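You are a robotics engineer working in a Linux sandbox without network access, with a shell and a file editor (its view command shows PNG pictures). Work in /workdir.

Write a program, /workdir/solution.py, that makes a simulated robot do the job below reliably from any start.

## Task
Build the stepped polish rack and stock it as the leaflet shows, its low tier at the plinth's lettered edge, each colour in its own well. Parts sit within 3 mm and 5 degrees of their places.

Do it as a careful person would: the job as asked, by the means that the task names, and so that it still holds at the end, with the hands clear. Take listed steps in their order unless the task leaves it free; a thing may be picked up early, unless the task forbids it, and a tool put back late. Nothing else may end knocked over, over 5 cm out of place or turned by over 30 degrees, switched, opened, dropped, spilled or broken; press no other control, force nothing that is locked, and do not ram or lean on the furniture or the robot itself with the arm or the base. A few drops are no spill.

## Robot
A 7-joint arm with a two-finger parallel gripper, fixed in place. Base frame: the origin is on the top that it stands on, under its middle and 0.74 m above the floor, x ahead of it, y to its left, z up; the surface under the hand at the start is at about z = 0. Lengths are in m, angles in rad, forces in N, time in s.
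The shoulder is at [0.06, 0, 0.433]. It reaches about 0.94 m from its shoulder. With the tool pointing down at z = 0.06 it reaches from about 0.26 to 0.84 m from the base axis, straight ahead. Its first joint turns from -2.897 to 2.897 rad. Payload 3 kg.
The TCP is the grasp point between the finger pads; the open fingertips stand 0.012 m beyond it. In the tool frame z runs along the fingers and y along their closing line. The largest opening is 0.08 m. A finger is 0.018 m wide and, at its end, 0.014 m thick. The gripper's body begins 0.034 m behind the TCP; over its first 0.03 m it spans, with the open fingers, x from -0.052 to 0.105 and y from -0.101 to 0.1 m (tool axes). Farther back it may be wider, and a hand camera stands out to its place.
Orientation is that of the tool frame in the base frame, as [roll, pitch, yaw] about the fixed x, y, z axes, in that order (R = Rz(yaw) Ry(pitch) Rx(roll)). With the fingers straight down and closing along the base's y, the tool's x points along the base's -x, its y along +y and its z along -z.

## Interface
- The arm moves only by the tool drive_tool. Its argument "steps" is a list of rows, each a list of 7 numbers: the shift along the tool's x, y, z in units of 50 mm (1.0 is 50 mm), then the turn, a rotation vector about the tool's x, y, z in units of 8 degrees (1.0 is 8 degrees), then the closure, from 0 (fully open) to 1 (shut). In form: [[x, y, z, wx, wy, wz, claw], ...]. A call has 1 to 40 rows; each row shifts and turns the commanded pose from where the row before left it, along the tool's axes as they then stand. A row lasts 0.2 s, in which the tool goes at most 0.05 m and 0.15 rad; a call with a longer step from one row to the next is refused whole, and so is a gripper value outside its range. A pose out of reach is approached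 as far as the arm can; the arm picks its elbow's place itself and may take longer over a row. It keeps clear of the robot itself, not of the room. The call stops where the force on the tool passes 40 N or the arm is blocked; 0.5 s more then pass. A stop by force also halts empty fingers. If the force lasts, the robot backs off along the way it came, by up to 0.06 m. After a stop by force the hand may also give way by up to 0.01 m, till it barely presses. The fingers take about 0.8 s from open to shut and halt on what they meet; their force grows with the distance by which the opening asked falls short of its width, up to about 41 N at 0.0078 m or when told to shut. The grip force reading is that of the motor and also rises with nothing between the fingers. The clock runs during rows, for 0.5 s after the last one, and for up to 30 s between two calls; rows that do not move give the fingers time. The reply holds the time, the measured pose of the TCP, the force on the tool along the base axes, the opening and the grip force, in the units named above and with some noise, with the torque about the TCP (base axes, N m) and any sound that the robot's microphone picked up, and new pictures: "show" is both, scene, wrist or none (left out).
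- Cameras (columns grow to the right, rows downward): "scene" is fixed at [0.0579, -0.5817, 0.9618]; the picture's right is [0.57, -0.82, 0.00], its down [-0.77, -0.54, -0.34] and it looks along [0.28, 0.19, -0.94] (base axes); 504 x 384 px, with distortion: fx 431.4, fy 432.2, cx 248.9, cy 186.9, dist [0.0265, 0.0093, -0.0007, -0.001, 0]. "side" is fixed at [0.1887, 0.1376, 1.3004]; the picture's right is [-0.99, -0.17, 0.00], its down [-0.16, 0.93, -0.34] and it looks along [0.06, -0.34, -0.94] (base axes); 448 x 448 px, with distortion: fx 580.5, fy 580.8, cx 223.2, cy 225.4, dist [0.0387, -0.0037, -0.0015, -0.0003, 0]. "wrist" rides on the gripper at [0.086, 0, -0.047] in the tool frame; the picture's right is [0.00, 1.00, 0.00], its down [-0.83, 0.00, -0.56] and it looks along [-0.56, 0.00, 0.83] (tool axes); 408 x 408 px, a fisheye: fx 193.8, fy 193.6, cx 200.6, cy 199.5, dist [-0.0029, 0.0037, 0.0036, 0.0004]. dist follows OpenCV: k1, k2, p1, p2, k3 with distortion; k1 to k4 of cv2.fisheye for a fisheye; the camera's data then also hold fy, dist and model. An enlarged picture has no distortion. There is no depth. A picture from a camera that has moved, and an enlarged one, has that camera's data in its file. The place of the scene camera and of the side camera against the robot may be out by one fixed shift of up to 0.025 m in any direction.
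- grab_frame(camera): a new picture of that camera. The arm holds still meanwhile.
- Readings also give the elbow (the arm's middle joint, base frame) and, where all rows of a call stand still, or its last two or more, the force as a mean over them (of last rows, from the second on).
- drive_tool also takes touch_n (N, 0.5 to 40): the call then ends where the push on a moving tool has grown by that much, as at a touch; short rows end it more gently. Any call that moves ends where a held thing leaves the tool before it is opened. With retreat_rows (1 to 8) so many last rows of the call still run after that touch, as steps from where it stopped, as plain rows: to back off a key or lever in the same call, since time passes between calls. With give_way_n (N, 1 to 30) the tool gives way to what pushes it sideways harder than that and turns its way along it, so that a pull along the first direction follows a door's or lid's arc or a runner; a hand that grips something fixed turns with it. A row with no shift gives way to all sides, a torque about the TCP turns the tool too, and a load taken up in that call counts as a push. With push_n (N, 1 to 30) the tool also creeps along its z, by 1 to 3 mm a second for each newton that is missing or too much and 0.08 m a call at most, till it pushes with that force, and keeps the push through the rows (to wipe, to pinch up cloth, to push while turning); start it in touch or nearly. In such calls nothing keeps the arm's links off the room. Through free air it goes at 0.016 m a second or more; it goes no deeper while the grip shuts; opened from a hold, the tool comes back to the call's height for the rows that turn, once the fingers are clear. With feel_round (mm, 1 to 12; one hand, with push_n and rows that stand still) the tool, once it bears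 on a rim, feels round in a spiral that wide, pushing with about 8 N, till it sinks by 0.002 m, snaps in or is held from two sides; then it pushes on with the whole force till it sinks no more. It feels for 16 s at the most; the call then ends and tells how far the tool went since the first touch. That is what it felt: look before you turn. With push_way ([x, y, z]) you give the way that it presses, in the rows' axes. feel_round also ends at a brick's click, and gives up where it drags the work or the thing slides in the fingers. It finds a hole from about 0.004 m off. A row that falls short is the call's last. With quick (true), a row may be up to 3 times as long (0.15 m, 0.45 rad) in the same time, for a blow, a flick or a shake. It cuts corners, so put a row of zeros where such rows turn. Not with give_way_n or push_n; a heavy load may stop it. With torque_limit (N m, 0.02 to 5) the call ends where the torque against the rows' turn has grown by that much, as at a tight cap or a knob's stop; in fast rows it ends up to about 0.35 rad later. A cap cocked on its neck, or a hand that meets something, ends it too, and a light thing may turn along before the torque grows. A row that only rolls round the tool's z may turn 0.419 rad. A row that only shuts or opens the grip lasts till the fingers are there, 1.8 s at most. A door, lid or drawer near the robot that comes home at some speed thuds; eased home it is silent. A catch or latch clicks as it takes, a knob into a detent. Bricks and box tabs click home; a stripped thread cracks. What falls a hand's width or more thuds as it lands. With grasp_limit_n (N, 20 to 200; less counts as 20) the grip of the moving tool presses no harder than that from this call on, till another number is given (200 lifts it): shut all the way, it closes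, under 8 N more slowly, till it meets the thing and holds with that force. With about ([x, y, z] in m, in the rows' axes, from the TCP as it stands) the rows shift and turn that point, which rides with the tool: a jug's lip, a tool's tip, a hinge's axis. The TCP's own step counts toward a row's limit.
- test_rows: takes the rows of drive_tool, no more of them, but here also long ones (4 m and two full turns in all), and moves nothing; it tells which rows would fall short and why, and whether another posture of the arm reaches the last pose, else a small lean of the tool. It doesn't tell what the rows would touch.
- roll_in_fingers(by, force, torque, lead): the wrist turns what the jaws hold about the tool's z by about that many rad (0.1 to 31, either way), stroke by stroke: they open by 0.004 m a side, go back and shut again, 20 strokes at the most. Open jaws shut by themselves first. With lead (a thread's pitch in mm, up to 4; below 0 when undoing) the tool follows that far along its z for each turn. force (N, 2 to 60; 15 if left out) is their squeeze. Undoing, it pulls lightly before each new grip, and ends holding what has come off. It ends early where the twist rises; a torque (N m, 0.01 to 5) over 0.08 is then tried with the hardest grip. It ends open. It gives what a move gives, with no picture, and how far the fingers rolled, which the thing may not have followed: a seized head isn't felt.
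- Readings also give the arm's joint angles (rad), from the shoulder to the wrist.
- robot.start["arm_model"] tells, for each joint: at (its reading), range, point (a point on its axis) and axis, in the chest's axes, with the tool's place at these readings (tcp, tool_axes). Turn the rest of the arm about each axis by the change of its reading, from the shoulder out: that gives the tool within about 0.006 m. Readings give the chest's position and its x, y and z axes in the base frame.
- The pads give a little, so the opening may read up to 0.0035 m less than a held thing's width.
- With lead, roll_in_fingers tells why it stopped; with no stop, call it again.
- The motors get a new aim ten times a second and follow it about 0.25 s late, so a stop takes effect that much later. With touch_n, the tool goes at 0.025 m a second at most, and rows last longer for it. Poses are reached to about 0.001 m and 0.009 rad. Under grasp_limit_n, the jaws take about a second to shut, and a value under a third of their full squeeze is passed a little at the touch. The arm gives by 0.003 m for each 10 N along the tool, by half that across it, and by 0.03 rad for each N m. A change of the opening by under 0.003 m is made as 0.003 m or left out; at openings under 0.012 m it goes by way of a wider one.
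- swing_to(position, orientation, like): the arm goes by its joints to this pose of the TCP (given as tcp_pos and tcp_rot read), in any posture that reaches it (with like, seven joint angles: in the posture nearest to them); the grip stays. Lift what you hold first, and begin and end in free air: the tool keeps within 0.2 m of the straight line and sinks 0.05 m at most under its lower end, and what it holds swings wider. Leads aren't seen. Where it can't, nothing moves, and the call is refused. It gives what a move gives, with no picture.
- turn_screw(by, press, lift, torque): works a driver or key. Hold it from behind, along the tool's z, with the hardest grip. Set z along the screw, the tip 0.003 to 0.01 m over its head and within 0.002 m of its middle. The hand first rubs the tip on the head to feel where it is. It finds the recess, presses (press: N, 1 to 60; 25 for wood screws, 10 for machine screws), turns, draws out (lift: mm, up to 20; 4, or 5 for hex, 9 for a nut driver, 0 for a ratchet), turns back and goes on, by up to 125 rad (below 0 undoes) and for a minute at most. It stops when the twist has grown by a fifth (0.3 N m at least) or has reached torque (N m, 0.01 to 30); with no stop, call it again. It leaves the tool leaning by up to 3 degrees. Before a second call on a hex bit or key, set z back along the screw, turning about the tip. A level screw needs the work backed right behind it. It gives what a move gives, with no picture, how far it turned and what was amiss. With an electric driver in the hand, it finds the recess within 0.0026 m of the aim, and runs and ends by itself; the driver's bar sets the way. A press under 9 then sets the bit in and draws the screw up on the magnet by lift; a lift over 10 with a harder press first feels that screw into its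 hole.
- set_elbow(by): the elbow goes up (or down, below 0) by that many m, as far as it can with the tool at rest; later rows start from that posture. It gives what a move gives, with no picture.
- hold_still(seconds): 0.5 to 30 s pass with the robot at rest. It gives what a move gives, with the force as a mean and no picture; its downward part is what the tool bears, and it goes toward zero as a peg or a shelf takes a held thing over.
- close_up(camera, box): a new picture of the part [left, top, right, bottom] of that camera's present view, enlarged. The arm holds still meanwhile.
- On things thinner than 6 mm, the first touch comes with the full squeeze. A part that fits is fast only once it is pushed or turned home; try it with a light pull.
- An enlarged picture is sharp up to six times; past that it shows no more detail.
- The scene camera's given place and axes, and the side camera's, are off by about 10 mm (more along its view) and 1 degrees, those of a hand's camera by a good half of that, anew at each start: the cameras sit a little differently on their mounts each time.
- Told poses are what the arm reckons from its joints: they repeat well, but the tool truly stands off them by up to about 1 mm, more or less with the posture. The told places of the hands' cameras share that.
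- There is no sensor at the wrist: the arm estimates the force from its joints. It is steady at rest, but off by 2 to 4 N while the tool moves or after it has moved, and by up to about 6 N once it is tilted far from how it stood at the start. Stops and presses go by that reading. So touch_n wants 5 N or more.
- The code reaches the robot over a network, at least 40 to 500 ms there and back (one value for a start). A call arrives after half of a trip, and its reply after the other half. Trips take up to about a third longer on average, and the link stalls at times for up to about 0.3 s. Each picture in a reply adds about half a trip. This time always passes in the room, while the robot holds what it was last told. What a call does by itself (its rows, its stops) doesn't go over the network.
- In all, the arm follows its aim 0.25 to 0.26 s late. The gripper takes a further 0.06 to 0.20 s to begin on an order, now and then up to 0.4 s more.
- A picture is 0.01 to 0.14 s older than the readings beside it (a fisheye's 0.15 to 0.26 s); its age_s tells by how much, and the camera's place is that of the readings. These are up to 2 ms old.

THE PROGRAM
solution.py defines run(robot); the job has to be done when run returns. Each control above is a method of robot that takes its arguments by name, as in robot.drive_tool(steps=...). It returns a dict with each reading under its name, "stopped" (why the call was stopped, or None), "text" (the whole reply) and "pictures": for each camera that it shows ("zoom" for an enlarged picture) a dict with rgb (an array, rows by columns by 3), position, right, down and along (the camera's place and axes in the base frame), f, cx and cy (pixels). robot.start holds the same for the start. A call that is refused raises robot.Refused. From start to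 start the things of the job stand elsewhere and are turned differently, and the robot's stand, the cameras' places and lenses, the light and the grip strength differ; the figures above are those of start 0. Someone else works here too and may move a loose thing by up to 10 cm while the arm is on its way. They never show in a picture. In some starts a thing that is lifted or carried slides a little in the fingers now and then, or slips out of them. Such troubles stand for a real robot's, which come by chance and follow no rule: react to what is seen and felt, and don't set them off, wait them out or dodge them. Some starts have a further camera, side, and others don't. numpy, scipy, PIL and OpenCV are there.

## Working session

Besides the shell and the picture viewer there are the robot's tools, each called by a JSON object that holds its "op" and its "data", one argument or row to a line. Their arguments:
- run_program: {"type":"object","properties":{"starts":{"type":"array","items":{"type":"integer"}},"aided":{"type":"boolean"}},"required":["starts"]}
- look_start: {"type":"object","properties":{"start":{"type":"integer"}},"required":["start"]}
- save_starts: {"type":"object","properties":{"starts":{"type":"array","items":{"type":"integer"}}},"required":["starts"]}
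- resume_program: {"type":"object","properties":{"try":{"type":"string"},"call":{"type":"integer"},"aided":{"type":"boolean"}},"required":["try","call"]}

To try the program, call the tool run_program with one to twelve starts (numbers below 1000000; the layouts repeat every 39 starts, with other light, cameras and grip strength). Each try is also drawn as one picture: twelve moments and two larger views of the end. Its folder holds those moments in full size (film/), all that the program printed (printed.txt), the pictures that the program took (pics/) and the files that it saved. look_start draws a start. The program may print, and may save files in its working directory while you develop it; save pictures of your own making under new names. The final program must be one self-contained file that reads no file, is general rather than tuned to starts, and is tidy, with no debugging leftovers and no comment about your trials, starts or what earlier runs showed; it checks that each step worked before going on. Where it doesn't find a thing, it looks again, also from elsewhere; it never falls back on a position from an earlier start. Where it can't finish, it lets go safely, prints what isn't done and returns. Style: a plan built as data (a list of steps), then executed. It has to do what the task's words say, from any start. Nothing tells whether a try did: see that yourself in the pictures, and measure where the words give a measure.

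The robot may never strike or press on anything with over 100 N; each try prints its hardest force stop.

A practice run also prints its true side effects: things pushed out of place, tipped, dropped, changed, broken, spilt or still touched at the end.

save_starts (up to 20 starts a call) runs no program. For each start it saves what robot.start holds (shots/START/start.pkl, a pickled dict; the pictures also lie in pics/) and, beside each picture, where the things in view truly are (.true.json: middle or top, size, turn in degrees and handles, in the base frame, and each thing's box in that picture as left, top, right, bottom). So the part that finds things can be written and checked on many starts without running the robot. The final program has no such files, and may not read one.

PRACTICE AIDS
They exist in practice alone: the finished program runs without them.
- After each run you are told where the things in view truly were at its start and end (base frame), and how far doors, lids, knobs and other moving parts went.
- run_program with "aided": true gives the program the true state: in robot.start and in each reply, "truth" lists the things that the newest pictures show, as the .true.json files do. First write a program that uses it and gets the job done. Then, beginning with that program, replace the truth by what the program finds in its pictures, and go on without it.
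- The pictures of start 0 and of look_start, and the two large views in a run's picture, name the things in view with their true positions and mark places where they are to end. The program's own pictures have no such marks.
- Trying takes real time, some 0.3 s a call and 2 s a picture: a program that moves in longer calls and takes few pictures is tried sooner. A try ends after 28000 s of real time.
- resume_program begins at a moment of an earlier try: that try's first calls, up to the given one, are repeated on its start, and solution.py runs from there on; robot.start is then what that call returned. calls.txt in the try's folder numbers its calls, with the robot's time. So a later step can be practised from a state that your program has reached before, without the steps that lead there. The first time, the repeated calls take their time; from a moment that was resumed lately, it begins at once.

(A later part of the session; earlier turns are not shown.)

```bash
cd /workdir && cat src/h_bench.py
```

```text
# ---------------------------------------------------------------- what is known of the work place

# For each shape: how many there are, the least score in a sweep and the least support of a fit.
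STOCK = {PLINTH: (1, 0.4, 0.7), LEAFLET: (1, 0.3, 0.7), TIER: (3, 0.55, 0.62), SIDE: (2, 0.65, 0.5), RAIL: (3, 0.85, 0.33),
         BOTTLE: (1, 0.5, 0.45)}
UNSEEN = Body(Shape("unseen", [slab(1, 1, (0, 0.15))]), np.eye(4))
SORTS = [(shape, "") for shape in STOCK if shape is not BOTTLE] + [(BOTTLE, colour) for row in COLOURS for colour in row]


class Bench:
    """The things that have been seen: loose ones, the one in hand, and by name those that make up the rack."""

    def __init__(self):
        self.loose, self.held, self.built = [], None, {}
        self.fixtures, self.vacated, self.balks, self.phantoms, self.ghosts = [], [], [], [], []
        self.last_seen = {}
        self.rack_lost, self.shaken, self.leeway = False, False, 0.04
        self.white = np.full(3, 170.0)
        self.ground = [np.array([0.39, 0.0, 0.0])]

    @property
    def bodies(self):
        return self.loose + list(self.built.values())

    def all_of(self, shape, colour=""):
        return [b for b in self.bodies + [self.held] if b and b.shape is shape and b.colour == colour]

    def missing(self):
        return [sort for sort in SORTS if len(self.all_of(*sort)) < STOCK[sort[0]][0]]

    def room(self, *without):
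        self.ghosts = [b for b in self.ghosts if (b.shape, b.colour) in self.missing()]
        return Room([b for b in self.bodies + self.fixtures + self.ghosts if b not in without], self.ground, self.balks)

    def lose(self, body, lingers=True):
        """Forgets where a thing is. Till it is found again the arm keeps off its last place, if it may linger there."""
        self.last_seen[body.shape, body.colour] = body.place
        self.ghosts = [b for b in self.ghosts if (b.shape, b.colour) in self.missing()] + [replace(body)] * lingers
        self.loose = [b for b in self.loose if b is not body]
        self.built = {name: b for name, b in self.built.items() if b is not body}

    def doubt(self, body):
        """Forgets a thing that may have been an illusion, and goes back to the place that led to it.
        Till something has been moved, the same is not believed a third time."""
        self.phantoms.append(body)
        self.lose(body)
        if body.lead is not None:
            self.last_seen[body.shape, body.colour] = body.lead

    def keep_landmarks(self):
        """Forgets all but the plinth and the tiers, to find it afresh; meanwhile the arm keeps off the leaflet."""
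        for leaflet in self.all_of(LEAFLET):
            self.lose(leaflet)
        self.loose = [b for b in self.loose if b.shape in (PLINTH, TIER)]

    def pick_up(self, part):
        self.loose.remove(part)
        self.held, self.phantoms = part, []
        self.fixtures += part.holders
        if part.pose[2, 2] > 0.99 and not part.astray:
            self.vacated.append(Body(part.shape, part.pose))

    # ---- the rack

    def seat(self, step):
        """Where a step's part belongs, going by its hosts."""
        targets = np.array([carry(self.built[host].pose, point) for host, point, _ in step.mates])
        own = np.array([point for _, _, point in step.mates])
        yaw = yaw_of(self.built[step.hosts[0]].pose)
        if len(own) > 1:
            yaw = math.atan2(*(targets[1] - targets[0])[1::-1]) - math.atan2(*(own[1] - own[0])[1::-1])
        return level(*targets.mean(0), yaw) @ shift(*-own.mean(0))

    def seated(self, step, views):
        """The step's part if the views show it in its seat, where it may lean within its play; or None."""
        seat, kind = self.seat(step), step.kind
        mouth = shift(z=kind.depth / 2)
        scene = [b for b in self.bodies if b is not self.built.get(step.name)]
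        tried = [Body(kind.shape, seat @ mouth @ turn(EX * lean * DEG) @ inverse(mouth), step.colour) for lean in kind.wobble]
        for body in tried:
            fit([Freedom([body], body.pose @ mouth, spread((1, 0.8, 0.7), (2.5, 1.5, 1)))], views, scene, (3, 2, 1.5, 1, 0.7))
        part = max(tried, key=lambda body: body.support)
        off = np.linalg.norm(offset(seat @ mouth, part.pose @ mouth)[:3] * (1, 1, 0.6))
        say("   seated?", step.name, offset(seat, part.pose) * 1000, "%.2f %.0f" % (part.support, part.evidence))
        there = part.support > (0.55 if kind is RAILS else 0.38 if step.colour else 0.45) and off < 2.5 * MM and part.lean < (4 + max(kind.wobble)) * DEG
        return part if there and (not step.colour or colour_share(part, views, scene, self.white) > 0.1) else None

    def half_seated(self, step, views):
        """Bodies that the views may show caught on their way into the seat, by one end or by both."""
        seat, kind = self.seat(step), step.kind
        slopes = circle(kind.depth / 2 / kind.shape.corners[:, :2].max(), 0, 4)
        catches = [shift(z=kind.depth)] + [shift(z=kind.depth / 2) @ turn(slope) for slope in slopes]
        bodies = [Body(kind.shape, seat @ catch, step.colour, astray=True) for catch in catches]
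        views = [view.unexplained(self.bodies) for view in views]
        for body in bodies:
            fit([upright(body, 3, 4)], views, self.bodies, (5, 4, 2.5, 1.5, 1))
        return bodies

    def place_rack(self, pose):
        for name, body in self.built.items():
            body.pose = level(*pose[:2, 3], 0, yaw_of(pose)) @ shift(*HOMES[name])

    def fit_rack(self, views, leeway, reaches):
        """Fits the rack as one piece; tells what share of its edges then show, or one half if too few should."""
        plinth, rack = self.built["plinth"], [b for b in self.built.values() if b.shape in (PLINTH, SIDE, TIER)]
        self.place_rack(plinth.pose)
        freedom = Freedom(rack, plinth.pose, spread((leeway, leeway, 0.6), (0.03, 0.03, leeway / 3)))
        fit([freedom], views, self.bodies, reaches)
        for name, body in self.built.items():
            body.pose = plinth.pose @ shift(*HOMES[name])
        return (10 + sum(b.support * b.evidence for b in rack)) / (20 + sum(b.evidence for b in rack))

    def measure_rack(self, views, hosts=(), part=None):
        """Finds the rack near its known place, past a part in front of it, and the hosts within their play;
        notes if it is not there, or if a tier seems to be off its pins."""
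        views = [view.screened(part.pose, part.shape) if part else view for view in views]
        before = self.built["plinth"].pose
        share = self.fit_rack(views, 1, (2.5, 1.5, 1))
        if share < 0.65:
            near = self.built["plinth"].pose
            wider = self.fit_rack(views, 5, (8, 6, 4, 2.5, 1.5, 1))
            if wider > max(share + 0.1, 0.55):
                share = wider
            else:
                self.place_rack(near)
        say("   rack share %.2f of %.0f" % (share, sum(b.evidence for b in self.built.values() if b.shape in (PLINTH, SIDE, TIER))))
        self.rack_lost = share < 0.45
        if self.rack_lost:
            self.place_rack(before)
        elif hosts:
            fit([upright(self.built[name], (0.5, 0.5, 0.2), (0.1, 0.1, 0.3)) for name in hosts], views, self.bodies, (1.5, 1, 0.7, 0.7))
            self.shaken |= any(self.built[name].support < 0.35 for name in hosts if name in TIER_NAMES)

    def find_rack(self, views):
        """Looks for the rack, as far as it is built, all round its last place."""
        self.measure_rack(views)
        if self.rack_lost:
            before = self.built["plinth"].pose
            whole = Shape("rack", [solid + HOMES[name] for name, b in self.built.items() for solid in b.shape.screens])
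            for name, body in self.built.items():
                whole.include(body.shape, HOMES[name])
            for pose, _ in Chart(wide(views), before[:3, 3], 0.2, self.white).sweep(whole, np.eye(4), "", 4):
                self.place_rack(min((pose @ end for end in spins(2)), key=lambda pose: gap(before, pose)[1]))
                self.measure_rack(views)
                if not self.rack_lost:
                    self.ground += list(carry(self.built["plinth"].pose, PLINTH.corners))
                    return
            self.place_rack(before)

    # ---- loose things

    def settle(self, shape, colour, pose, views):
        """The body that fits the views best near a pose, on the top or on a tray."""
        scene = [b for b in self.bodies if np.linalg.norm(b.place - pose[:3, 3]) < 0.3]
        strays = {RAIL: (0, -6, 6), LEAFLET: (0, -7, 7, -14, 14)}.get(shape, (0,))
        ends = spins(2) if shape is TIER else [shift(stray * MM) for stray in strays]
        floors = [TRAY_FLOOR] if shape is RAIL and pose[2, 2] > 0.9 else [0, TRAY_FLOOR]
        tried = [Body(shape, shape.lowered(pose, floor) @ end, colour) for floor in floors for end in ends]
        for body in tried:
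            fit([upright(body, (4, 4, 0.3), (0.05, 0.05, 3))], views, scene + body.holders, (5, 4, 2.5, 1.5, 1))
        return max(tried, key=lambda body: body.support)

    def refitted(self, part, shape, views, reaches):
        """A copy of a loose part, fitted afresh to the views."""
        scene = [b for b in self.bodies if b is not part] + part.holders
        floors = [0, TRAY_FLOOR] if part.shape is BOTTLE and not part.views else [part.shape.underside(part.pose)]
        tilt = 2 if part.astray and part.shape is RAIL else 0.1
        leeway = (4, 3) if part.views else ((4, 4, 0.5), (tilt, tilt, 3))
        strays = (0, -0.006, 0.006, -0.012, 0.012) if shape is RAIL.close else (0,)
        tried = [Body(shape, shape.lowered(part.pose, floor) @ shift(stray), part.colour) for floor in floors for stray in strays]
        for body in tried:
            fit([upright(body, *leeway)], views + list(part.views), scene, reaches)
            body.pose = shape.lowered(body.pose, max(0, shape.underside(body.pose)))
            judge(body, views, scene + [body])
        return max(tried, key=lambda body: body.support - 10 * np.linalg.norm((body.place - part.place)[:2]))

    def confirm(self, part, views):
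        """Fits a part to near views; tells whether it is there, and forgets it if not."""
        body = self.refitted(part, part.shape.close if part.lean < 0.5 else part.shape, views, (6, 4, 2.5, 1.5, 1, 0.7))
        others = [b for b in self.bodies if b is not part]
        there = body.support > 0.4 and (not part.colour or colour_share(body, views, others, self.white) > 0.1)
        say("   confirm", (body.place - part.place) * 1000, "%.2f" % body.support, part.colour and "%.2f" % colour_share(body, views, others, self.white))
        if there:
            part.pose = body.pose
        else:
            self.doubt(part)
        return there

    def review(self, views, but=None):
        """Checks the loose things near the camera and forgets those that the views show to be gone."""
        for part in [b for b in self.loose if b.shape is not LEAFLET and b is not but]:
            if any(np.linalg.norm((part.place - view.pose[:3, 3])[:2]) < 0.2 for view in views):
                body = self.refitted(part, part.shape, views, (4, 2.5, 1.5))
                say("   review", part.shape.name, part.colour, (body.place - part.place) * 1000, "%.2f %.0f" % (body.support, body.evidence))
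                if body.support < 0.25 and body.evidence > 0.3 * len(part.shape.samples):
                    self.lose(part)

    def admit(self, body, views, least_support):
        """Takes a body for a missing thing, if it is a good likeness and nothing else is known to be there."""
        disproved = sum(b.shape is body.shape and np.linalg.norm(b.place - body.place) < 0.008 for b in self.phantoms) > 1
        averted = body.shape is LEAFLET and unit(body.pose[:2, 1]) @ body.pose[:2, 3] < 0.3
        if (body.support > least_support and (body.shape, body.colour) in self.missing() and not disproved and not averted
                and not overlap(body, self.bodies) and (not body.colour or colour_share(body, views, self.bodies, self.white) > 0.15)):
            body.lead = self.last_seen.get((body.shape, body.colour))
            self.loose.append(body)

    def discover(self, views, centre, reach, sure=0.0):
        """Adds the missing things that the views show resting in their usual way within reach of a centre."""
        sorts = self.missing()
        if self.built:
            views = [view.unexplained(self.bodies) for view in views]
        chart = Chart(wide(views), centre, reach, self.white, 0.27 if (LEAFLET, "") in sorts else 0.14)
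        for shape, colour in sorts:
            count, least_score, least_support = STOCK[shape]
            found = [(score, self.settle(shape, colour, pose, views)) for rest in shape.rests
                     for pose, score in chart.sweep(shape, rest, colour, count + 1) if score > 0.75 * least_score]
            for score, body in sorted(found, key=lambda pair: -pair[0] - pair[1].support):
                if body.evidence > 0.25 * len(shape.samples):
                    self.admit(body, views, max(least_support + max(0, least_score - score), sure))

    def rummage(self, views, centre, reach, sort):
        """Bodies of a sort that the views may show within reach of a centre, however they lie or lean; the likeliest first."""
        (shape, colour), clue = sort, sort[0].clue
        scene = [b for b in self.bodies if np.linalg.norm((b.place - centre)[:2]) < reach + 0.15]
        solids = Solids([(b.pose, b.shape.screens) for b in scene])
        top = max([0.06] + [carry(b.pose, b.shape.corners)[:, 2].max() + 0.02 for b in scene if b.shape in (TIER, SIDE)])
        views = [view.unexplained(scene) for view in views]
        chart = Chart(wide(views), centre, reach, self.white, 0.11, scene)
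        guesses = [guess for lean in clue.leans for floor in np.arange(-0.004, top, 0.012 if clue is shape else 0.008)
                   for guess in chart.sweep(clue, clue.lowered(lean @ shift(*-clue.middle), floor), colour, 2)]

        def plausible(body, leeway):
            depth = min(shape.underside(body.pose), solids.gap_to(Solids([(np.eye(4), shape.screens)]), body.pose))
            return -leeway < depth < 0.016 + leeway and not overlap(body, scene)

        bodies, begun = [], []
        for pose, score in sorted(guesses, key=lambda guess: -guess[1]):
            ends = carry(pose, clue.corners)
            if len(bodies) > 160 or any(np.linalg.norm(ends - other, axis=1).max() < 0.012 for other in begun):
                continue
            begun.append(ends)
            for body in (Body(shape, pose @ setting, colour, astray=True) for setting in shape.settings):
                if plausible(body, 0.012):
                    fit([upright(body, 5, 8)], views, scene, (6, 5, 4, 2.5, 1.5, 1))
                    bodies.append(body)
                    body.rank, body.score = len(begun), score  # DEV
        return sorted((body for body in bodies if plausible(body, 0.005)), key=lambda body: -body.merit)

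    def add_landmarks(self, view):
        """Adds the plinth and the tiers that one view shows, however far off the camera's told pose is."""
        chart = Chart([view], view.pose[:3, 3], 0.42, self.white)
        for shape, floor in ((PLINTH, 0), (TIER, TRAY_FLOOR)):
            count, least_score, least_support = STOCK[shape]
            for pose, score in chart.sweep(shape, np.eye(4), "", count):
                body = Body(shape, shift(z=floor) @ pose)
                if score > least_score and (shape, "") in self.missing() and not overlap(body, self.bodies):
                    trial = Body(shape, body.pose)
                    fit([upright(trial, (10, 10, 12), (1, 1, 3))], [view], (), (6, 4, 2.5, 1.5, 1))
                    if trial.support > least_support:
                        self.loose.append(body)

    def calibrate(self, views, mount, reaches):
        """Finds how the camera sits on the hand from the plinth and the tiers, and what white looks like."""
        marks = [b for b in self.bodies if b.shape in (PLINTH, TIER)]
        for body in marks:
            body.pose = level(*body.pose[:2, 3], 0 if body.shape is PLINTH else TRAY_FLOOR, yaw_of(body.pose))
        fit([upright(b, (20, 20, 0.3 if b.shape is PLINTH else 2), (0.05, 0.05, 5)) for b in marks], views, self.bodies, reaches, mount)
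        spots = [carry(b.pose, (x, y, TIER_TOP)) for b in self.all_of(TIER) for x in (-0.07, -0.0235, 0.0235, 0.07) for y in (-0.006, 0.006)]
        if spots:
            shown = [view.colours(view.pixels(np.array(spots)))[view.sees(np.array(spots), self.bodies)] for view in views]
            self.white = np.median(np.vstack(shown + [self.white]), 0)
```

```bash
cd /workdir && cat src/k_job.py
```

```text
# ---------------------------------------------------------------- the job

TOUCH = 7
ATTEMPTS, ROUNDS = 6, 6
NEAREST, LEAST_ENTRY = 0.255, 3 * MM
PECKS = [(0, 0), (0, 0), (0.8, 0), (-0.8, 0), (0, 0.8), (0, -0.8), (2, 0), (-2, 0), (0, 1.8), (0, -1.8)]
SETTING_DOWN = [(0, [0 * EZ, 0.025 * EZ, 0.045 * EZ])]


class Job(Scout):
    """Carries out the steps of the plan."""

    # ---- handling one part

    def take(self, kind, transfer):
        arm, bench, part, grasp = self.arm, self.bench, transfer.part, transfer.grasp
        part.pose = transfer.take.pose
        arm.set_fingers(grasp.opening)
        self.travel(along(transfer.take.way, part.pose @ grasp.pose)[-1], transfer.take.joints)
        views = arm.look(carry(part.pose, kind.marks), 0.08)
        if not bench.confirm(part, views):
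            raise Trouble("the part is not where it was")
        bench.review(views[:1], part)
        if bench.missing():
            bench.discover(views, part.place, 0.25, sure=0.6)
        route = along(transfer.take.way, part.pose @ grasp.pose)
        if bench.room(part).hand_gap(hand(grasp.opening), route[0]) < -MM:
            bench.balks.append(route[0])
            raise Trouble("the part has shifted")
        arm.move(backed_off(route[0]))
        if not (arm.drive(backed_off(route[0], 0.007), stride=0.005, touch_n=TOUCH) and arm.drive(route[0], stride=0.002, touch_n=TOUCH)):
            arm.move(backed_off(arm.pose, MM))
        if gap(arm.goal, route[0])[0] > grasp.spare + 0.5 * MM:
            bench.balks.append(route[0])
            raise Trouble("the fingers met something")
        arm.set_fingers(0)
        if not max(grasp.width - 0.006, 0.0007) < arm.opening < grasp.width + 0.003:
            bench.balks.append(route[0])
            bench.lose(part)
            arm.set_fingers(grasp.opening)
            raise Trouble("the fingers did not close on the part")
        bench.pick_up(part)
        self.taken = grasp.settled.pose @ shift(*offset(route[0], arm.goal)[:3] * (1, 0, 1))
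        self.grasp, arm.holding = replace(grasp.settled, pose=self.taken), arm.opening
        arm.move(route[1], stride=0.006)
        arm.move(route[2])

    def lower(self, goal, clearance):
        """Brings the tool over a goal and down till the part touches, or the hand nearly does;
        tells how far short of the goal it stays."""
        arm, room, bare = self.arm, self.bench.room(), hand(self.arm.opening)
        over = shift(z=clearance) @ goal
        arm.move(shift(z=max(0, arm.goal[2, 3] - over[2, 3])) @ over, over, stride=0.008)
        ends = [shift(z=z) @ goal for z in np.arange(-0.006, clearance, 0.5 * MM)]
        arm.drive(next((end for end in ends if room.hand_gap(bare, end) > 0.7 * MM), over), stride=0.003, touch_n=TOUCH)
        return arm.pose[2, 3] - goal[2, 3]

    def let_go(self):
        """Opens the fingers and draws them back; the part counts as lost till it is seen again."""
        self.arm.set_fingers(self.grasp.opening)
        self.give_up_part(lingers=True)
        self.arm.move(backed_off(self.arm.goal), stride=0.01)

    def give_up_part(self, lingers):
        bench = self.bench
        bench.held.pose = self.arm.pose @ inverse(self.grasp.pose)
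        bench.lose(bench.held, lingers)
        bench.held = None

    def peck(self, step, twin):
        """Lowers the held part, turned as one of its twins, into its holes; looks afresh before each try."""
        arm, bench, kind, waiting, planned = self.arm, self.bench, step.kind, self.arm.goal, self.grasp.pose
        for aside in PECKS:
            mouths = [carry(bench.built[host].pose, point) + kind.depth * EZ for host, point, _ in step.mates]
            bench.measure_rack(self.measure_grip(mouths), step.hosts, bench.held)
            if bench.rack_lost:
                raise Trouble("the rack is not where it was")
            if bench.shaken or bench.held.support < 0.4:
                self.grasp.rough = True
                raise Trouble("the part or its seat does not look right")
            if gap(planned, self.grasp.pose)[1] > 12 * DEG:
                raise Trouble("the part has turned in the fingers")
            seat = bench.seat(step) @ twin
            short = self.lower(seat @ shift(*np.array(aside) * MM) @ self.grasp.pose, kind.depth + 0.005)
            if self.is_in(kind, seat, short):
                return arm.move(shift(z=0.7 * MM) @ arm.goal)
            cramped = not arm.stopped and short > kind.depth - LEAST_ENTRY
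            arm.move(shift(z=waiting[2, 3] - arm.goal[2, 3]) @ arm.goal, waiting, stride=0.008)
            if cramped:
                break
        self.grasp.rough = True
        raise Trouble("the part does not go in")

    def is_in(self, kind, seat, short):
        """Whether the lowered part is in its holes. Unless it touched at just their depth, it may have turned in the
        fingers instead, and a look has to tell. Where the hand had to stop high, it may still fall a little."""
        touched = bool(self.arm.stopped)
        allowed = 3 * MM if touched else kind.depth - LEAST_ENTRY
        if short > allowed or (touched and abs(short) < 1.5 * MM):
            return short < allowed
        self.measure_grip()
        off = carry(self.bench.held.pose, kind.marks) - carry(seat, kind.marks)
        say("   is_in", touched, "%.1f" % (short * 1000), off[0] * 1000, off[-1] * 1000)
        return np.abs(off[:, :2]).max() < 3.5 * MM and -4.5 * MM < off[:, 2].min() and off[:, 2].max() < np.clip(short, 0, 0.005) + 4.5 * MM

    def set_down(self, kind, leg):
        part = self.bench.held
        self.travel(along(leg.way, leg.pose @ self.grasp.pose)[-1], leg.joints)
        self.measure_grip()
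        self.lower(leg.pose @ self.grasp.pose, 0.018)
        self.let_go()
        self.bench.loose.append(Body(part.shape, at_rest(kind, leg.pose), part.colour, astray=True))

    def insert(self, step, leg):
        kind, part = step.kind, self.bench.held
        self.travel(along(leg.way, leg.pose @ self.grasp.pose)[-1], leg.joints)
        self.peck(step, inverse(self.bench.seat(step)) @ leg.pose)
        if kind is TIERS:
            self.draw_outward()
        release = self.arm.goal
        self.let_go()
        seated = self.check_seat(step, part)
        for _ in range(ATTEMPTS):
            if kind is not RAILS or seated.lean < 2.2 * DEG:
                return
            release = shift(*-0.4 * MM * unit(seated.pose[:2, 2])) @ release
            self.straighten(release)
            seated = self.check_seat(step, part)
        print(f"{step.name}: it leans by {seated.lean / DEG:.0f} degrees")

    def check_seat(self, step, part):
        """Looks from just above whether the part that was let go is in its seat; gives it as it shows there."""
        arm, bench = self.arm, self.bench
        arm.move(shift(z=0.02) @ arm.goal)
        aslant = shift(*-0.03 * bench.built["plinth"].pose[:3, 1]) @ arm.goal
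        passed = follow(arm.joints, between(arm.goal, aslant, 0.01))
        if step.kind is RAILS and passed is not None and bench.room().gap_along(passed, self.solids()) > 0.008:
            arm.move(aslant)
        views = arm.look(carry(part.pose, step.kind.marks) if step.kind is RAILS else ())
        bench.measure_rack(views, step.hosts, part)
        seated = self.note_seated(step, views)
        if not seated:
            bench.built.pop(step.name, None)
            bench.shaken = True
            raise Trouble("the part does not sit right")
        return seated

    def straighten(self, release):
        """Pinches a part that leans in its seat upright, and lets it go again at this pose of the tool."""
        arm = self.arm
        arm.move(shift(z=0.02) @ backed_off(release), backed_off(release))
        if arm.drive(shift(z=MM) @ release, stride=0.004, touch_n=TOUCH):
            arm.set_fingers(0)
            arm.set_fingers(self.grasp.opening)
        arm.move(backed_off(arm.goal), stride=0.01)

    def draw_outward(self):
        """Slides the rack a little away from the robot, by the tier in the hand, if it is too near to be stocked."""
        arm, bench = self.arm, self.bench
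        plinth, start = bench.built["plinth"], arm.goal
        outward, back = (bench.held.place - SHOULDER) * (1, 1, 0), plinth.pose[:3, 1]
        way = shift(*back * min(NEAREST - np.linalg.norm(outward), bench.leeway))
        others = bench.room(*bench.built.values()).things
        if (way[:3, 3] @ unit(outward) > 0.008 and unit(outward) @ back > 0.7
                and others.gap_to(PLINTH.body, way @ plinth.pose) > 0.005):
            arm.drive(way @ start, stride=0.004, touch_n=3 * TOUCH)
            moved = (arm.goal - start)[:3, 3]
            bench.leeway -= np.linalg.norm(moved)
            bench.place_rack(shift(*moved) @ plinth.pose)

    # ---- working through the plan

    def resting_places(self, kind, stances):
        """Where a part may be set down: a rail across the top tier, a side on the plinth, others where tiers have lain."""
        bench, shape = self.bench, kind.shape
        if kind is RAILS:
            spots = [bench.built["top tier"].pose @ level(x, 0.013, TIER_TOP + BAR_RADIUS, math.pi / 2) for x in (-0.07, 0.023, 0.07)]
            return [spot @ stance for spot in spots for stance in stances]
        if kind is SIDES:
            spots = [bench.built["plinth"].pose @ shift(x, 0, PLINTH_TOP) for x in (0, -0.02, 0.02)]
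        else:
            lain = [b.pose for b in bench.vacated + bench.loose if b.shape is TIER and not b.astray]
            ends = max(itertools.combinations(lain, 2), key=lambda pair: gap(*pair)[0], default=())
            spots = [shift(*share * (ends[1] - ends[0])[:3, 3]) @ ends[0] for share in np.linspace(0, 1, 7)] if ends else lain
        return [spot @ shape.lowered(stance @ shift(*-shape.middle)) for spot in spots for stance in stances]

    def stages(self, step, part):
        """Where a step's part may be brought: to its seat, or else to resting places that are ever further from it."""
        bench, kind, shape = self.bench, step.kind, step.kind.shape
        things = Solids([(b.pose, b.shape.solids) for b in bench.bodies + bench.fixtures if b is not part and b.shape is not shape.holder])
        stages = [Stage([bench.seat(step)], ways_in(step, bench.seat(step)), SLACK * (kind is RAILS))]
        for stances in kind.stances:
            poses = [pose for pose in self.resting_places(kind, stances) if things.gap_to(shape.body, shift(z=0.005) @ pose) > 0.003]
            stages.append(Stage(poses, SETTING_DOWN, 3 * SLACK * (kind is RAILS)))
        return stages

    def put(self, step, leg):
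        return self.set_down(step.kind, leg) if leg.way is SETTING_DOWN[0][1] else self.insert(step, leg)

    def go_on_with_held(self, step):
        """Fits the part that is still in the hand, or else sets it down."""
        kind, room = step.kind, self.bench.room()
        for stage in self.stages(step, self.bench.held)[self.grasp.rough:]:
            options = legs(kind, self.grasp, alike(kind, stage.poses), stage.ways, room, max(stage.slack, SLACK))
            leg = best_leg(options, self.grasp, room, self.arm.joints)
            if leg:
                return self.put(step, leg)
        raise Impasse("there is no place for the part")

    def attempt(self, step):
        """Brings the step's part a stage further: into the rack, or to where it can be taken better."""
        bench, kind = self.bench, step.kind
        if not bench.built:
            self.find_front(self.survey())
        if bench.rack_lost:
            self.search_rack()
        if bench.held:
            return self.go_on_with_held(step)
        if step.sort in bench.missing():
            return self.search(step)
        if bench.shaken:
            return self.inspect()
        parts = [b for b in bench.loose if (b.shape, b.colour) == step.sort]
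        for group in [[b] for b in parts if b.astray] + [[b for b in parts if not b.astray]]:
            rooms = {part: bench.room(part) for part in group}
            transfer = rooms and next_transfer(kind, rooms, self.stages(step, group[0]), self.arm.joints)
            if transfer:
                self.take(kind, transfer)
                return self.put(step, transfer.put)
        for part in parts:
            bench.doubt(part)
        raise Absence("there is no way to take the part as it seems to lie")

    def recover(self):
        """Takes the hand back if it met trouble close to something, and notes a part that it has lost."""
        arm = self.arm
        try:
            if (arm.stopped or arm.holding is None) and roominess(self.bench.room(), self.solids(), arm.goal) < 0.012:
                arm.drive(backed_off(arm.goal, 0.03), stride=0.01, touch_n=2 * TOUCH)
        except Trouble as trouble:
            print(trouble)
        if self.bench.held and arm.holding is None:
            self.give_up_part(lingers=False)
            self.bench.shaken = True

    def persist(self, name, action, done):
        """Repeats an action till its aim is reached or it has met too much trouble."""
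        troubles = 0
        for _ in range(3 * ATTEMPTS):
            if done() or troubles >= ATTEMPTS:
                break
            try:
                action()
            except Trouble as trouble:
                print(f"{name}: {trouble}")
                troubles += trouble.weight
                self.recover()

    def empty_hand(self):
        """Sets a held part down on a resting place, or else lowers it till it touches and lets go."""
        arm = self.arm
        self.grasp.rough = True
        try:
            self.go_on_with_held(self.step)
        except Trouble:
            if arm.holding is None:
                raise
            arm.drive(shift(z=-self.solids().underside(arm.goal)) @ arm.goal, stride=0.005, touch_n=TOUCH)
            self.let_go()

    def perform(self, step):
        if not self.bench.held:
            self.step = step
            self.persist(step.name, lambda: self.attempt(step), lambda: step not in self.ready())
        self.persist(self.step.name, self.empty_hand, lambda: not self.bench.held)

    def withdraw(self):
        """Lifts the hand well clear of everything, or as far as the arm goes."""
        arm = self.arm
        with contextlib.suppress(Trouble):
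            arm.drive(*rises(self.bench.room(), self.solids(), arm.goal, arm.joints)[:5][-1][0])

    def left_to_do(self):
        return [step for step in PLAN if step.name not in self.bench.built]

    def ready(self):
        return [step for step in self.left_to_do() if all(name in self.bench.built for name in step.needs)]


def run(robot):
    job = Job(robot)
    for count in range(ROUNDS):
        open_steps = job.left_to_do()
        for step in open_steps:
            job.perform(step)
        if count and job.left_to_do() == open_steps:
            break
        if not job.left_to_do():
            job.bench.shaken = True
            job.persist("last look", job.inspect, lambda: not job.bench.shaken)
        if not job.left_to_do():
            break
    job.withdraw()
    print("Not done: " + ", ".join(step.name for step in job.left_to_do()) if job.left_to_do() else "The rack is built and stocked.")
```

```bash
cd /workdir && cat src/e_arm.py src/i_routes.py
```

```text
# ---------------------------------------------------------------- the arm's geometry

SHOULDER = np.array([0.06, 0.0, 0.433])
UPPER_ARM = np.array([0.0825, 0.0, 0.316])
FOREARM = np.array([-0.0825, 0.0, 0.384])
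WRIST_TO_TCP = np.array([-0.088, 0.0, 0.207])
JOINT_RANGE = np.array([[-2.862, 2.862], [-1.728, 1.728], [-2.862, 2.862], [0.105, 3.037],
                        [-2.862, 2.862], [-0.576, 3.124], [-3.648, 2.077]])
HEADROOM, HEADROOM_FROM = 0.68, 0.34

# Balls that cover the links: the joint they follow, their place from the shoulder, elbow or wrist, their radius.
LINK_BALLS = [(1, 0, 0.055, 0, 0.07), (1, 0, -0.055, 0, 0.07), (1, 0, 0, 0.1, 0.07), (2, 0, 0, 0.19, 0.065),
              (2, 0.04, 0.02, 0.26, 0.07), (3, 0, 0.05, 0, 0.065), (3, 0, -0.05, 0, 0.065), (3, -0.06, 0, 0.07, 0.07),
              (3, -0.0825, 0, 0.14, 0.06), (4, 0, 0.05, -0.17, 0.055), (4, 0, 0.08, -0.09, 0.045), (4, 0, 0.065, 0, 0.06),
              (5, 0, -0.01, 0, 0.056), (5, -0.088, 0, -0.03, 0.055), (5, -0.088, 0, 0.03, 0.052), (5, -0.088, 0, 0.075, 0.047),
              (6, -0.045, -0.045, 0.082, 0.034)]

# The robot keeps the balls of its wrist and of its hand out of those round its base and round its turning trunk.
WRIST_BALLS = slice(9, 16)
HAND_BALLS = np.array([[-0.029, 0, -0.065, 0.027], [0, -0.069, -0.063, 0.035], [0, 0.085, -0.055, 0.021], [0.092, 0, -0.072, 0.02]])
BASE_BALLS = np.array([[0.045, 0.004, 0.13, 0.115], [0.067, 0.005, 0.172, 0.099], [-0.02, 0, 0.14, 0.1]])
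TRUNK_BALLS = np.array([[-0.003, -0.009, -0.151, 0.075], [-0.01, -0.092, -0.096, 0.047], [0.002, 0.083, 0.002, 0.063], [0, -0.075, -0.008, 0.072]])


def spin(axis, angles):
    """Rotation matrices about y (1) or z (2) for an array of angles."""
    a, b = (2, 0) if axis == 1 else (0, 1)
    out = np.zeros(np.shape(angles) + (3, 3))
    out[..., axis, axis] = 1
    out[..., a, a] = out[..., b, b] = np.cos(angles)
    out[..., b, a] = np.sin(angles)
    out[..., a, b] = -out[..., b, a]
    return out


def forward(joints):
    """For rows of joint angles: the tool's poses and the link balls (x, y, z, radius)."""
    joints = np.atleast_2d(joints)
    axes = list(itertools.accumulate((spin(2 - k % 2, joints[:, k]) for k in range(7)), np.matmul))
    elbow = SHOULDER + axes[2] @ UPPER_ARM
    wrist = elbow + axes[3] @ FOREARM
    origins = [SHOULDER] * 3 + [elbow, wrist, wrist, wrist + axes[5] @ (WRIST_TO_TCP * EX)]
    balls = np.zeros((len(joints), len(LINK_BALLS), 4))
    for k, (joint, *place, radius) in enumerate(LINK_BALLS):
        balls[:, k, :3], balls[:, k, 3] = origins[joint] + axes[joint] @ place, radius
    poses = np.tile(np.eye(4), (len(joints), 1, 1))
    poses[:, :3, :3], poses[:, :3, 3] = axes[6], wrist + axes[5] @ WRIST_TO_TCP
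    return poses, balls


def placed(balls, axes, origins):
    """The balls as carried by each of some frames."""
    return np.dstack([balls[:, :3] @ axes.transpose(0, 2, 1) + origins, np.tile(balls[:, 3], (len(axes), 1))])


def postures(pose):
    """All the joint angles, finely sampled, that put the tool at the pose."""
    q7 = np.arange(*JOINT_RANGE[6], 0.008)
    hand = pose[:3, :3] @ spin(2, -q7)
    span = pose[:3, 3] - hand @ WRIST_TO_TCP - SHOULDER
    upper, lower = np.linalg.norm(UPPER_ARM), np.linalg.norm(FOREARM)
    crook = math.atan2(UPPER_ARM[0], UPPER_ARM[2]) - math.atan2(FOREARM[0], FOREARM[2])
    found = []
    with np.errstate(invalid="ignore"):
        q4 = crook + np.arccos((dot(span, span) - upper ** 2 - lower ** 2) / (2 * upper * lower))
        in_forearm = spin(1, -q4) @ UPPER_ARM + FOREARM
        in_hand = np.einsum("nij,ni->nj", hand, span)
        opening = np.arccos(in_forearm[:, 2] / np.hypot(in_hand[:, 0], in_hand[:, 2]))
        for sign in (1, -1):
            q6 = wrap(sign * opening - np.arctan2(in_hand[:, 0], in_hand[:, 2]))
            rolled = np.einsum("nij,nj->ni", spin(1, q6), in_hand) * np.sign(in_forearm[:, :1])
            q5 = np.arctan2(-rolled[:, 1], rolled[:, 0])
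            arm = hand @ spin(1, -q6) @ spin(2, -q5) @ spin(1, -q4)
            for flip in (1, -1):
                found.append(np.c_[np.arctan2(flip * arm[:, 1, 2], flip * arm[:, 0, 2]), flip * np.arccos(arm[:, 2, 2]),
                                   np.arctan2(flip * arm[:, 2, 1], -flip * arm[:, 2, 0]), q4, q5, q6, q7])
    found = np.vstack(found)
    return found[((found > JOINT_RANGE[:, 0] + 0.02) & (found < JOINT_RANGE[:, 1] - 0.02)).all(1)]


def strain(joints):
    """How awkward postures are: twisted upper arm or forearm, joints near their stops."""
    room = np.minimum(joints - JOINT_RANGE[:, 0], JOINT_RANGE[:, 1] - joints)
    near_stops = np.maximum(0, 1 - room / np.array([0.4, 0.4, 0.4, 0.12, 0.4, 0.4, 0.3])) ** 2
    swivel = np.sin(joints[..., 1]) * np.sin(joints[..., 2])
    return 3 * near_stops.sum(-1) + 0.5 * joints[..., 2] ** 2 + 4 * swivel ** 2 + 0.15 * joints[..., 4] ** 2


def follow(joints, poses):
    """The postures that the arm passes through, from joints on, as its tool follows the poses; or None
    if it cannot, or only by whirling a joint."""
    passed = [joints]
    for pose in poses:
        length, angle = gap(forward(joints)[0][0], pose)
        for _ in range(10):
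            tools = forward(joints + 1e-5 * np.eye(8, 7, -1))[0]
            miss = offset(tools[0], pose)
            if np.abs(miss).max() < 0.001:
                break
            steps = inverse(tools[0]) @ tools[1:] * 1e5
            rates = np.c_[steps[:, :3, 3], steps[:, 2, 1], steps[:, 0, 2], steps[:, 1, 0]]
            for _ in range(2):
                wanted = joints + rates @ np.linalg.solve(rates.T @ rates + 1e-5 * np.eye(6), miss)
                rates[(wanted < JOINT_RANGE[:, 0]) | (wanted > JOINT_RANGE[:, 1])] = 0
            joints = np.clip(wanted, *JOINT_RANGE.T)
        else:
            return None
        if np.abs(joints - passed[-1]).max() > 0.02 + 11 * length + 3 * angle:
            return None
        passed.append(joints)
    return np.array(passed)


def between(start, end, length=0.03, angle=0.15):
    """Poses at even steps along the straight way from start (left out) to end."""
    six = offset(start, end)
    count = max(1, math.ceil(np.linalg.norm(six[:3]) / length), math.ceil(np.linalg.norm(six[3:]) / angle))
    return [start @ nudge(six * (k + 1) / count) for k in range(count)]


def aim(place, azimuth, pitch=0.0, roll=0.0):
    """The tool pointing down with its camera towards azimuth; pitch above zero lifts the camera's side."""
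    return level(*place, azimuth) @ turn(EX * math.pi) @ turn(EY * pitch) @ turn(EX * roll)


# ---------------------------------------------------------------- clearance

PALM = [box((-0.022, 0.022), (-0.088, 0.088), (-0.064, -0.034)), box((-0.024, 0.024), (-0.096, 0.096), (-0.064, -0.0365)),
        box((-0.026, 0.026), (-0.102, 0.102), (-0.064, -0.041)), box((-0.033, 0.033), (-0.104, 0.104), (-0.1, -0.058)), box((-0.053, 0), (-0.02, 0.02), (-0.1, -0.043)),
        box((0.072, 0.096), (-0.014, 0.014), (-0.06, -0.04)), box((0.08, 0.106), (-0.014, 0.014), (-0.075, -0.054)),
        box((0.02, 0.09), (-0.009, 0.009), (-0.11, -0.06))]
STAND = [box((-0.2, 0.148), (-0.132, 0.217), (0.068, 0.101)), box((-0.13, 0.1), (-0.11, 0.15), (0, 0.07)),
         box((-0.195, -0.105), (0.115, 0.205), (0.1, 1.5))]
BALK_SIZE = np.array([0.012, 0.012, 0.02, 0.12, 0.12, 0.4])
COMPASS = circle(1, 0, 24)[:, :2]


def fingers(opening):
    return [box((-half, half), (sign * opening / 2, sign * (opening / 2 + thick)), along) for sign in (1, -1)
            for half, thick, along in ((0.008, 0.0142, (-0.006, 0.011)), (0.01, 0.02, (-0.018, -0.006)), (0.011, 0.027, (-0.034, -0.018)))]


def hand(opening, *loads):
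    """The hand's solids in the tool's axes, with those of loads: pairs of a pose in these axes and boxes."""
    return Solids([(np.eye(4), PALM + fingers(opening)), *loads])


def fingertips(opening):
    return np.array(list(itertools.product((-0.009, 0.009), (-opening / 2 - 0.014, opening / 2 + 0.014), [0.012])))


PALM_CORNERS = Shape("palm", PALM).corners


class Room:
    """What the arm must keep clear of: things, its stand, the top, all that lies far from the known ground,
    and whatever hangs overhead along the wall behind the leaflet. Balks are tool poses that did not work out."""

    def __init__(self, bodies, ground, balks):
        self.balks = balks
        self.things = Solids([(np.eye(4), STAND)] + [(b.pose, b.shape.solids) for b in bodies])
        self.bounds = np.maximum((np.array(ground)[:, :2] @ COMPASS.T).max(0) + 0.21, COMPASS @ SHOULDER[:2] + 0.25)
        self.eaves = COMPASS, COMPASS @ SHOULDER[:2] + HEADROOM_FROM
        for leaflet in (b for b in bodies if b.shape is LEAFLET):
            back = unit(leaflet.pose[:2, 1])[None]
            self.eaves = back, back @ leaflet.pose[:2, 3] - 0.1

    def hand_gap(self, solids, pose):
        corners = carry(pose, PALM_CORNERS)
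        return min(self.things.gap_to(solids, pose), corners[:, 2].min() - TRAY_FLOOR,
                   (self.bounds - corners[:, :2] @ COMPASS.T).min())

    def arm_gaps(self, joints):
        """For rows of joint angles, the least gap of the links to anything."""
        poses, balls = forward(joints)
        centres, radii = balls[..., :3], balls[..., 3]
        overhead = np.maximum(HEADROOM - centres[..., 2], (self.eaves[1] - centres[..., :2] @ self.eaves[0].T).min(2)) - radii
        around = (self.bounds - centres[..., :2] @ COMPASS.T).min(2) - radii
        outer = np.hstack([balls[:, WRIST_BALLS], placed(HAND_BALLS, poses[:, :3, :3], poses[:, None, :3, 3])])
        inner = np.hstack([np.tile(BASE_BALLS, (len(poses), 1, 1)), placed(TRUNK_BALLS, spin(2, np.atleast_2d(joints)[:, 0]), SHOULDER)])
        to_self = np.linalg.norm(outer[:, :, None, :3] - inner[:, None, :, :3], axis=3) - outer[..., 3:] - inner[:, None, :, 3]
        return np.minimum.reduce([self.things.gap_to_balls(balls), to_self.min((1, 2)),
                                  np.minimum.reduce([overhead, around, centres[..., 2] - radii - TRAY_FLOOR]).min(1)])

    def gap_along(self, joints, solids):
        return min(self.arm_gaps(joints).min(), *(self.hand_gap(solids, pose) for pose in forward(joints)[0]))

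    def balked(self, route):
        """How many of the balks lie on a route."""
        return sum(any(np.abs(offset(pose, balk) / BALK_SIZE).max() < 1 for pose in route) for balk in self.balks)

    def posture(self, route, near=None):
        """The cost of the best posture from which the tool can follow a route, and the joints at the route's end."""
        def effort(joints):
            return strain(joints) + (0 if near is None else 0.08 * np.abs(joints - near).sum(-1))

        options = postures(route[0])
        options = options[np.argsort(effort(options))][:360:6]
        best = math.inf, None
        if len(options):
            costs = effort(options) + crowding(self.arm_gaps(options))
            poses = [pose for start, end in zip(route, route[1:]) for pose in between(start, end)]
            for index in np.argsort(costs)[:3]:
                passed = follow(options[index], poses) if costs[index] < best[0] - 0.5 else None
                cost = math.inf if passed is None else effort(passed).max() + crowding(self.arm_gaps(passed).min())
                if cost < best[0]:
                    best = float(cost), passed[-1]
        return best[0] + 4 * self.balked(route), best[1]


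def crowding(gap, ample=0.02):
    """The cost of passing something with this gap."""
    return np.where(gap < MM, math.inf, 4 * np.maximum(0, 1 - gap / ample) ** 3)


# ---------------------------------------------------------------- choosing grasps, routes and viewpoints

SLACK = 4.5 * MM
FOLDED = 2.96
PACE = 5 * MM
EXTREMES = np.array([[0, 0, 0.07, 1], [0, 0.1, -0.04, 1], [0, -0.1, -0.04, 1], [0.1, 0, 0.02, 1], [-0.1, 0, 0.02, 1]])


@dataclass(eq=False)
class Stage:
    """Poses that a part may be brought to, the tool's ways there with their costs, and how high the hand may stay."""
    poses: list
    ways: list
    slack: float


@dataclass(eq=False)
class Leg:
    """One end of a transfer: the part's pose there, the tool's way out as shifts, and the joints at its end."""
    pose: np.ndarray
    way: list
    cost: float
    joints: np.ndarray = None


@dataclass(eq=False)
class Transfer:
    part: Body
    grasp: Grasp
    take: Leg
    put: Leg

    @property
    def cost(self):
        return self.grasp.cost + self.take.cost + self.put.cost


def along(way, pose):
    return [shift(*step) @ pose for step in way]


def alike(kind, poses):
    return [pose @ twin for pose in poses for twin in kind.twins]


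def at_rest(kind, pose):
    """How a part comes to rest that is set down at a pose: a rail swings round its bar till it hangs."""
    return level(*carry(pose, BAR_HEIGHT * EZ) - BAR_HEIGHT * EZ, yaw_of(pose)) if kind is RAILS else pose


def legs(kind, grasp, poses, ways, room, slack=0.0, touch=0.0):
    """The legs that the hand has room for if it may stay high by slack, and the part seem to graze things by touch;
    the cheapest first."""
    bare, laden = hand(grasp.opening), hand(grasp.width, (inverse(grasp.pose), kind.shape.solids))
    found = []
    for pose in poses:
        tool = pose @ grasp.pose
        if tool[2, 2] > -0.45 or carry(tool, fingertips(grasp.opening))[:, 2].min() < kind.shape.underside(pose) - 0.5 * MM:
            continue
        at_part = crowding(min(room.hand_gap(bare, shift(z=slack) @ tool), room.hand_gap(bare, backed_off(tool))), 0.012)
        for extra, way in ways if at_part < math.inf else []:
            route = along(way, tool)
            passed = between(route[1], route[-1], 0.02)
            cost = extra + max(at_part, crowding(min(room.hand_gap(laden, p) for p in passed) + MM + touch, 0.008))
            found.append(Leg(pose, way, float(cost)))
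            if cost <= extra + at_part:
                break
    return sorted((leg for leg in found if leg.cost < math.inf), key=lambda leg: leg.cost)


def best_leg(options, grasp, room, near, limit=math.inf):
    """The leg that is cheapest, and under a limit, once the arm's posture counts too; or None."""
    best = None
    for leg in options:
        if leg.cost >= limit:
            break
        cost, joints = room.posture(along(leg.way, leg.pose @ grasp.pose), near)
        if leg.cost + cost < limit:
            best, limit = Leg(leg.pose, leg.way, leg.cost + cost, joints), leg.cost + cost - 0.1
    return best


def ways_out(kind, place):
    """Straight up, up a little and then away from the robot or towards it, or aslant; each with its cost."""
    up, outward = (kind.depth + 0.008) * EZ, unit((place - SHOULDER) * (1, 1, 0))
    return ([(cost, [0 * up, up, up + rise * EZ + out * outward]) for cost, rise, out in
             ((0, 0.04, 0), (0.5, 0.04, 0.04), (1, 0.03, 0.08), (1, 0.04, -0.05))]
            + [(12, [0 * up, aside, 2 * aside + 0.04 * EZ]) for aside in circle(0.02, 0.008, 8)])


def ways_in(step, seat):
    """From the seat up to where the part waits: inward of its mates, so that the camera sees them."""
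    kind = step.kind
    inward = -np.sign(np.mean([point[0] for _, point, _ in step.mates]))
    hover = seat[:3, :3] @ (np.array(kind.hover) * (inward, 1, 1)) + kind.depth * EZ
    return [(0, [0 * EZ, hover[2] * EZ, hover]), (1, [0 * EZ, hover[2] * EZ]), (2, [0 * EZ, (kind.depth + 0.012) * EZ])]


def best_transfer(kind, rooms, stage, joints, rough):
    """The cheapest way to bring one of the parts, each given with the room round it, to a stage; or None."""
    targets = alike(kind, stage.poses)
    choices = [(grasp, part, kind.twins) for grasp in kind.grasps for part in rooms]
    choices += [(grasp, part, spins(1)) for part in rooms if part.astray or part.lean > 0.1 for grasp in improvised(kind, part.pose)]
    best, limit = None, math.inf
    for grasp, part, twins in sorted(choices, key=lambda choice: choice[0].cost):
        if grasp.cost < limit and (rough or not grasp.rough):
            room = rooms[part]
            takes = legs(kind, grasp, [part.pose @ twin for twin in twins], ways_out(kind, part.place), room, touch=3 * MM * part.astray)
            puts = legs(kind, grasp.settled, targets, stage.ways, room, stage.slack) if takes else []
            take = best_leg(takes, grasp, room, joints, limit - grasp.cost - puts[0].cost) if puts else None
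            put = best_leg(puts, grasp.settled, room, take.joints, limit - grasp.cost - take.cost) if take else None
            if put:
                best = Transfer(part, grasp, take, put)
                limit = best.cost - 0.1
    return best


def next_transfer(kind, rooms, stages, joints):
    """The transfer that brings a part to the earliest of the stages from which it can be brought on to the first; or None."""
    for k, stage in enumerate(stages):
        while transfer := best_transfer(kind, rooms, stage, joints, rough=k > 0):
            moved = Body(kind.shape, at_rest(kind, transfer.put.pose), astray=True)
            if k == 0 or next_transfer(kind, {moved: rooms[transfer.part]}, stages[:k], transfer.put.joints):
                return transfer
            stage = replace(stage, poses=[p for p in stage.poses if not np.allclose(at_rest(kind, p)[:3, 2:], moved.pose[:3, 2:])])
    return None


def rises(room, solids, pose, joints):
    """Ever longer routes that lead up from a pose, each with the joints at its end. Where the arm would fold too
    tightly, the hand also moves away from the robot, or leans that way."""
    near, outward = min(room.gap_along(joints[None], solids), 0.01), unit((pose[:3, 3] - SHOULDER) * (1, 1, 0))
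    found = [([pose], joints)]
    for rise in (0.01, 0.015, 0.025, 0.03, 0.04, 0.05, 0.06):
        route, last = found[-1]
        plumb = shift(z=rise) @ route[-1]
        pivot = shift(*plumb[:3, 3] - 0.04 * EZ)
        lean = pivot @ turn(np.cross(EZ, outward) * min(6 * rise, 0.12)) @ inverse(pivot)
        for higher in (plumb, shift(*2 * rise * outward) @ plumb, lean @ plumb):
            passed = follow(last, between(route[-1], higher, 0.0125))
            if (passed is not None and passed[-1, 3] <= max(FOLDED, joints[3]) and room.gap_along(passed, solids) > near - MM
                    and room.balked([higher]) <= room.balked([pose])):
                found.append((route + [higher], passed[-1]))
                break
        else:
            break
    return found


def swept(first, last):
    """Postures on the straight way between two, so dense that no part of the hand goes over a PACE from one to the next."""
    count = 1 + int(np.abs(last - first).max() / 0.1)
    points = forward(np.linspace(first, last, count + 1))[0] @ EXTREMES.T
    longest = np.linalg.norm(np.diff(points, axis=0), axis=1).max()
    return np.linspace(first, last, 1 + count * (1 + int(longest / PACE)))


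def roominess(room, solids, pose):
    return min(room.hand_gap(solids, pose), solids.underside(pose) - 2 * TRAY_FLOOR)


def passable(room, solids, passed, margins):
    """Whether the hand keeps these margins in the postures passed, and the arm half as much."""
    poses, k = forward(passed)[0], 0
    while k < len(poses):
        spare = roominess(room, solids, poses[k]) - margins[k]
        if spare < 0:
            return False
        k += 1 + int(spare / PACE)
    return (room.arm_gaps(passed[::4]) > margins[::4] / 2).all()


def detour(room, solids, first, last, ample):
    """Postures that lead from first to last round all obstacles, found by growing a random tree from each; or None."""
    ends = np.array([first, last])
    spare = np.array([min(roominess(room, solids, forward(end)[0][0]), 2 * room.arm_gaps(end)[0]) - MM for end in ends])

    def free(one, other):
        passed = swept(one, other)
        margins = (spare + 0.02 * np.abs(passed[:, None] - ends).max(2)).min(1)
        return passable(room, solids, passed, np.minimum(margins, ample))

    def nearest(tree, joints):
        return min(tree, key=lambda path: np.abs(path[-1] - joints) @ (2, 2, 1, 2, 1, 1, 0.5))

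    random, trees = np.random.default_rng(0), [[[first]], [[last]]]
    for count in range(600):
        wish = first + (last - first) * random.uniform(0, 1, 7) + random.normal(0, 0.3, 7) - (0, 0.3, 0, 0.15, 0, 0, 0)
        path = nearest(trees[count % 2], wish)
        step = path[-1] + (wish - path[-1]) * min(1, random.uniform(0.1, 0.7) / np.abs(wish - path[-1]).max())
        step = np.clip(step, JOINT_RANGE[:, 0] + 0.05, JOINT_RANGE[:, 1] - 0.05)
        if free(path[-1], step):
            trees[count % 2].append(path + [step])
            other = nearest(trees[1 - count % 2], step)
            if free(step, other[-1]):
                stops = (path + [step] + other[::-1])[::-1 if count % 2 else 1]
                kept = [0]
                while kept[-1] < len(stops) - 1:
                    kept.append(next(k for k in range(len(stops) - 1, kept[-1], -1) if k == kept[-1] + 1 or free(stops[kept[-1]], stops[k])))
                return [stops[k] for k in kept[1:]]
    return None


def passage(room, solids, start, start_joints, end, end_joints):
    """The lowest roomy passage between two poses: the route to climb, the postures to swing to, and the route
    down from the last of these."""
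    climbs, descents = rises(room, solids, start, start_joints), rises(room, solids, end, end_joints)
    pairs = sorted(itertools.product(range(len(climbs)), range(len(descents))), key=lambda pair: pair[0] ** 2 + pair[1] ** 2)
    for ample in (0.026, 0.014, 0.005):
        for (up, first), (down, last) in ((climbs[i], descents[j]) for i, j in pairs):
            passed = swept(first, last)
            if passable(room, solids, passed, np.full(len(passed), ample)):
                return up, [last], down[::-1]
        (up, first), (down, last) = climbs[:4][-1], descents[:4][-1]
        stops = detour(room, solids, first, last, ample)
        if stops:
            return up, stops, down[::-1]
    raise Hindrance("there is no clear way for the arm")


def viewpoints(target, eyes, screens):
    """The tool's poses, each after its cost, in which the camera sees a target from one of the eyes (cost, place)."""
    poses = []
    for (extra, eye), azimuth, pitch in itertools.product(eyes, range(0, 360, 20), (0, 20, -20)):
        tool = leaning((0, 0, 0), azimuth, pitch)
        tool[:3, 3] = eye - carry(tool, MOUNT[:3, 3])
        sight = unit(carry(inverse(tool @ MOUNT), target))
        if sight[2] > 0.75 and sight[1] < 0.2 and all(
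                clear_share(carry(inverse(b.pose), [target]), carry(inverse(b.pose), eye), b.shape.screens, MM) == 1 for b in screens):
            poses.append((extra + 4 * (1 - sight[2]) + (pitch / 40) ** 2, tool))
    return poses


def easiest(room, solids, poses, near):
    """The best of the tool's poses (cost, pose), once its room and the arm's posture count too, with the joints; or None."""
    options = [(cost + crowding(room.hand_gap(solids, tool) - 0.01), tool) for cost, tool in poses]
    best, least = None, math.inf
    for cost, tool in sorted(options, key=lambda option: option[0]):
        if cost >= least:
            break
        strained, joints = room.posture([tool], near)
        if cost + strained < least:
            best, least = (tool, joints), cost + strained
    return best
```

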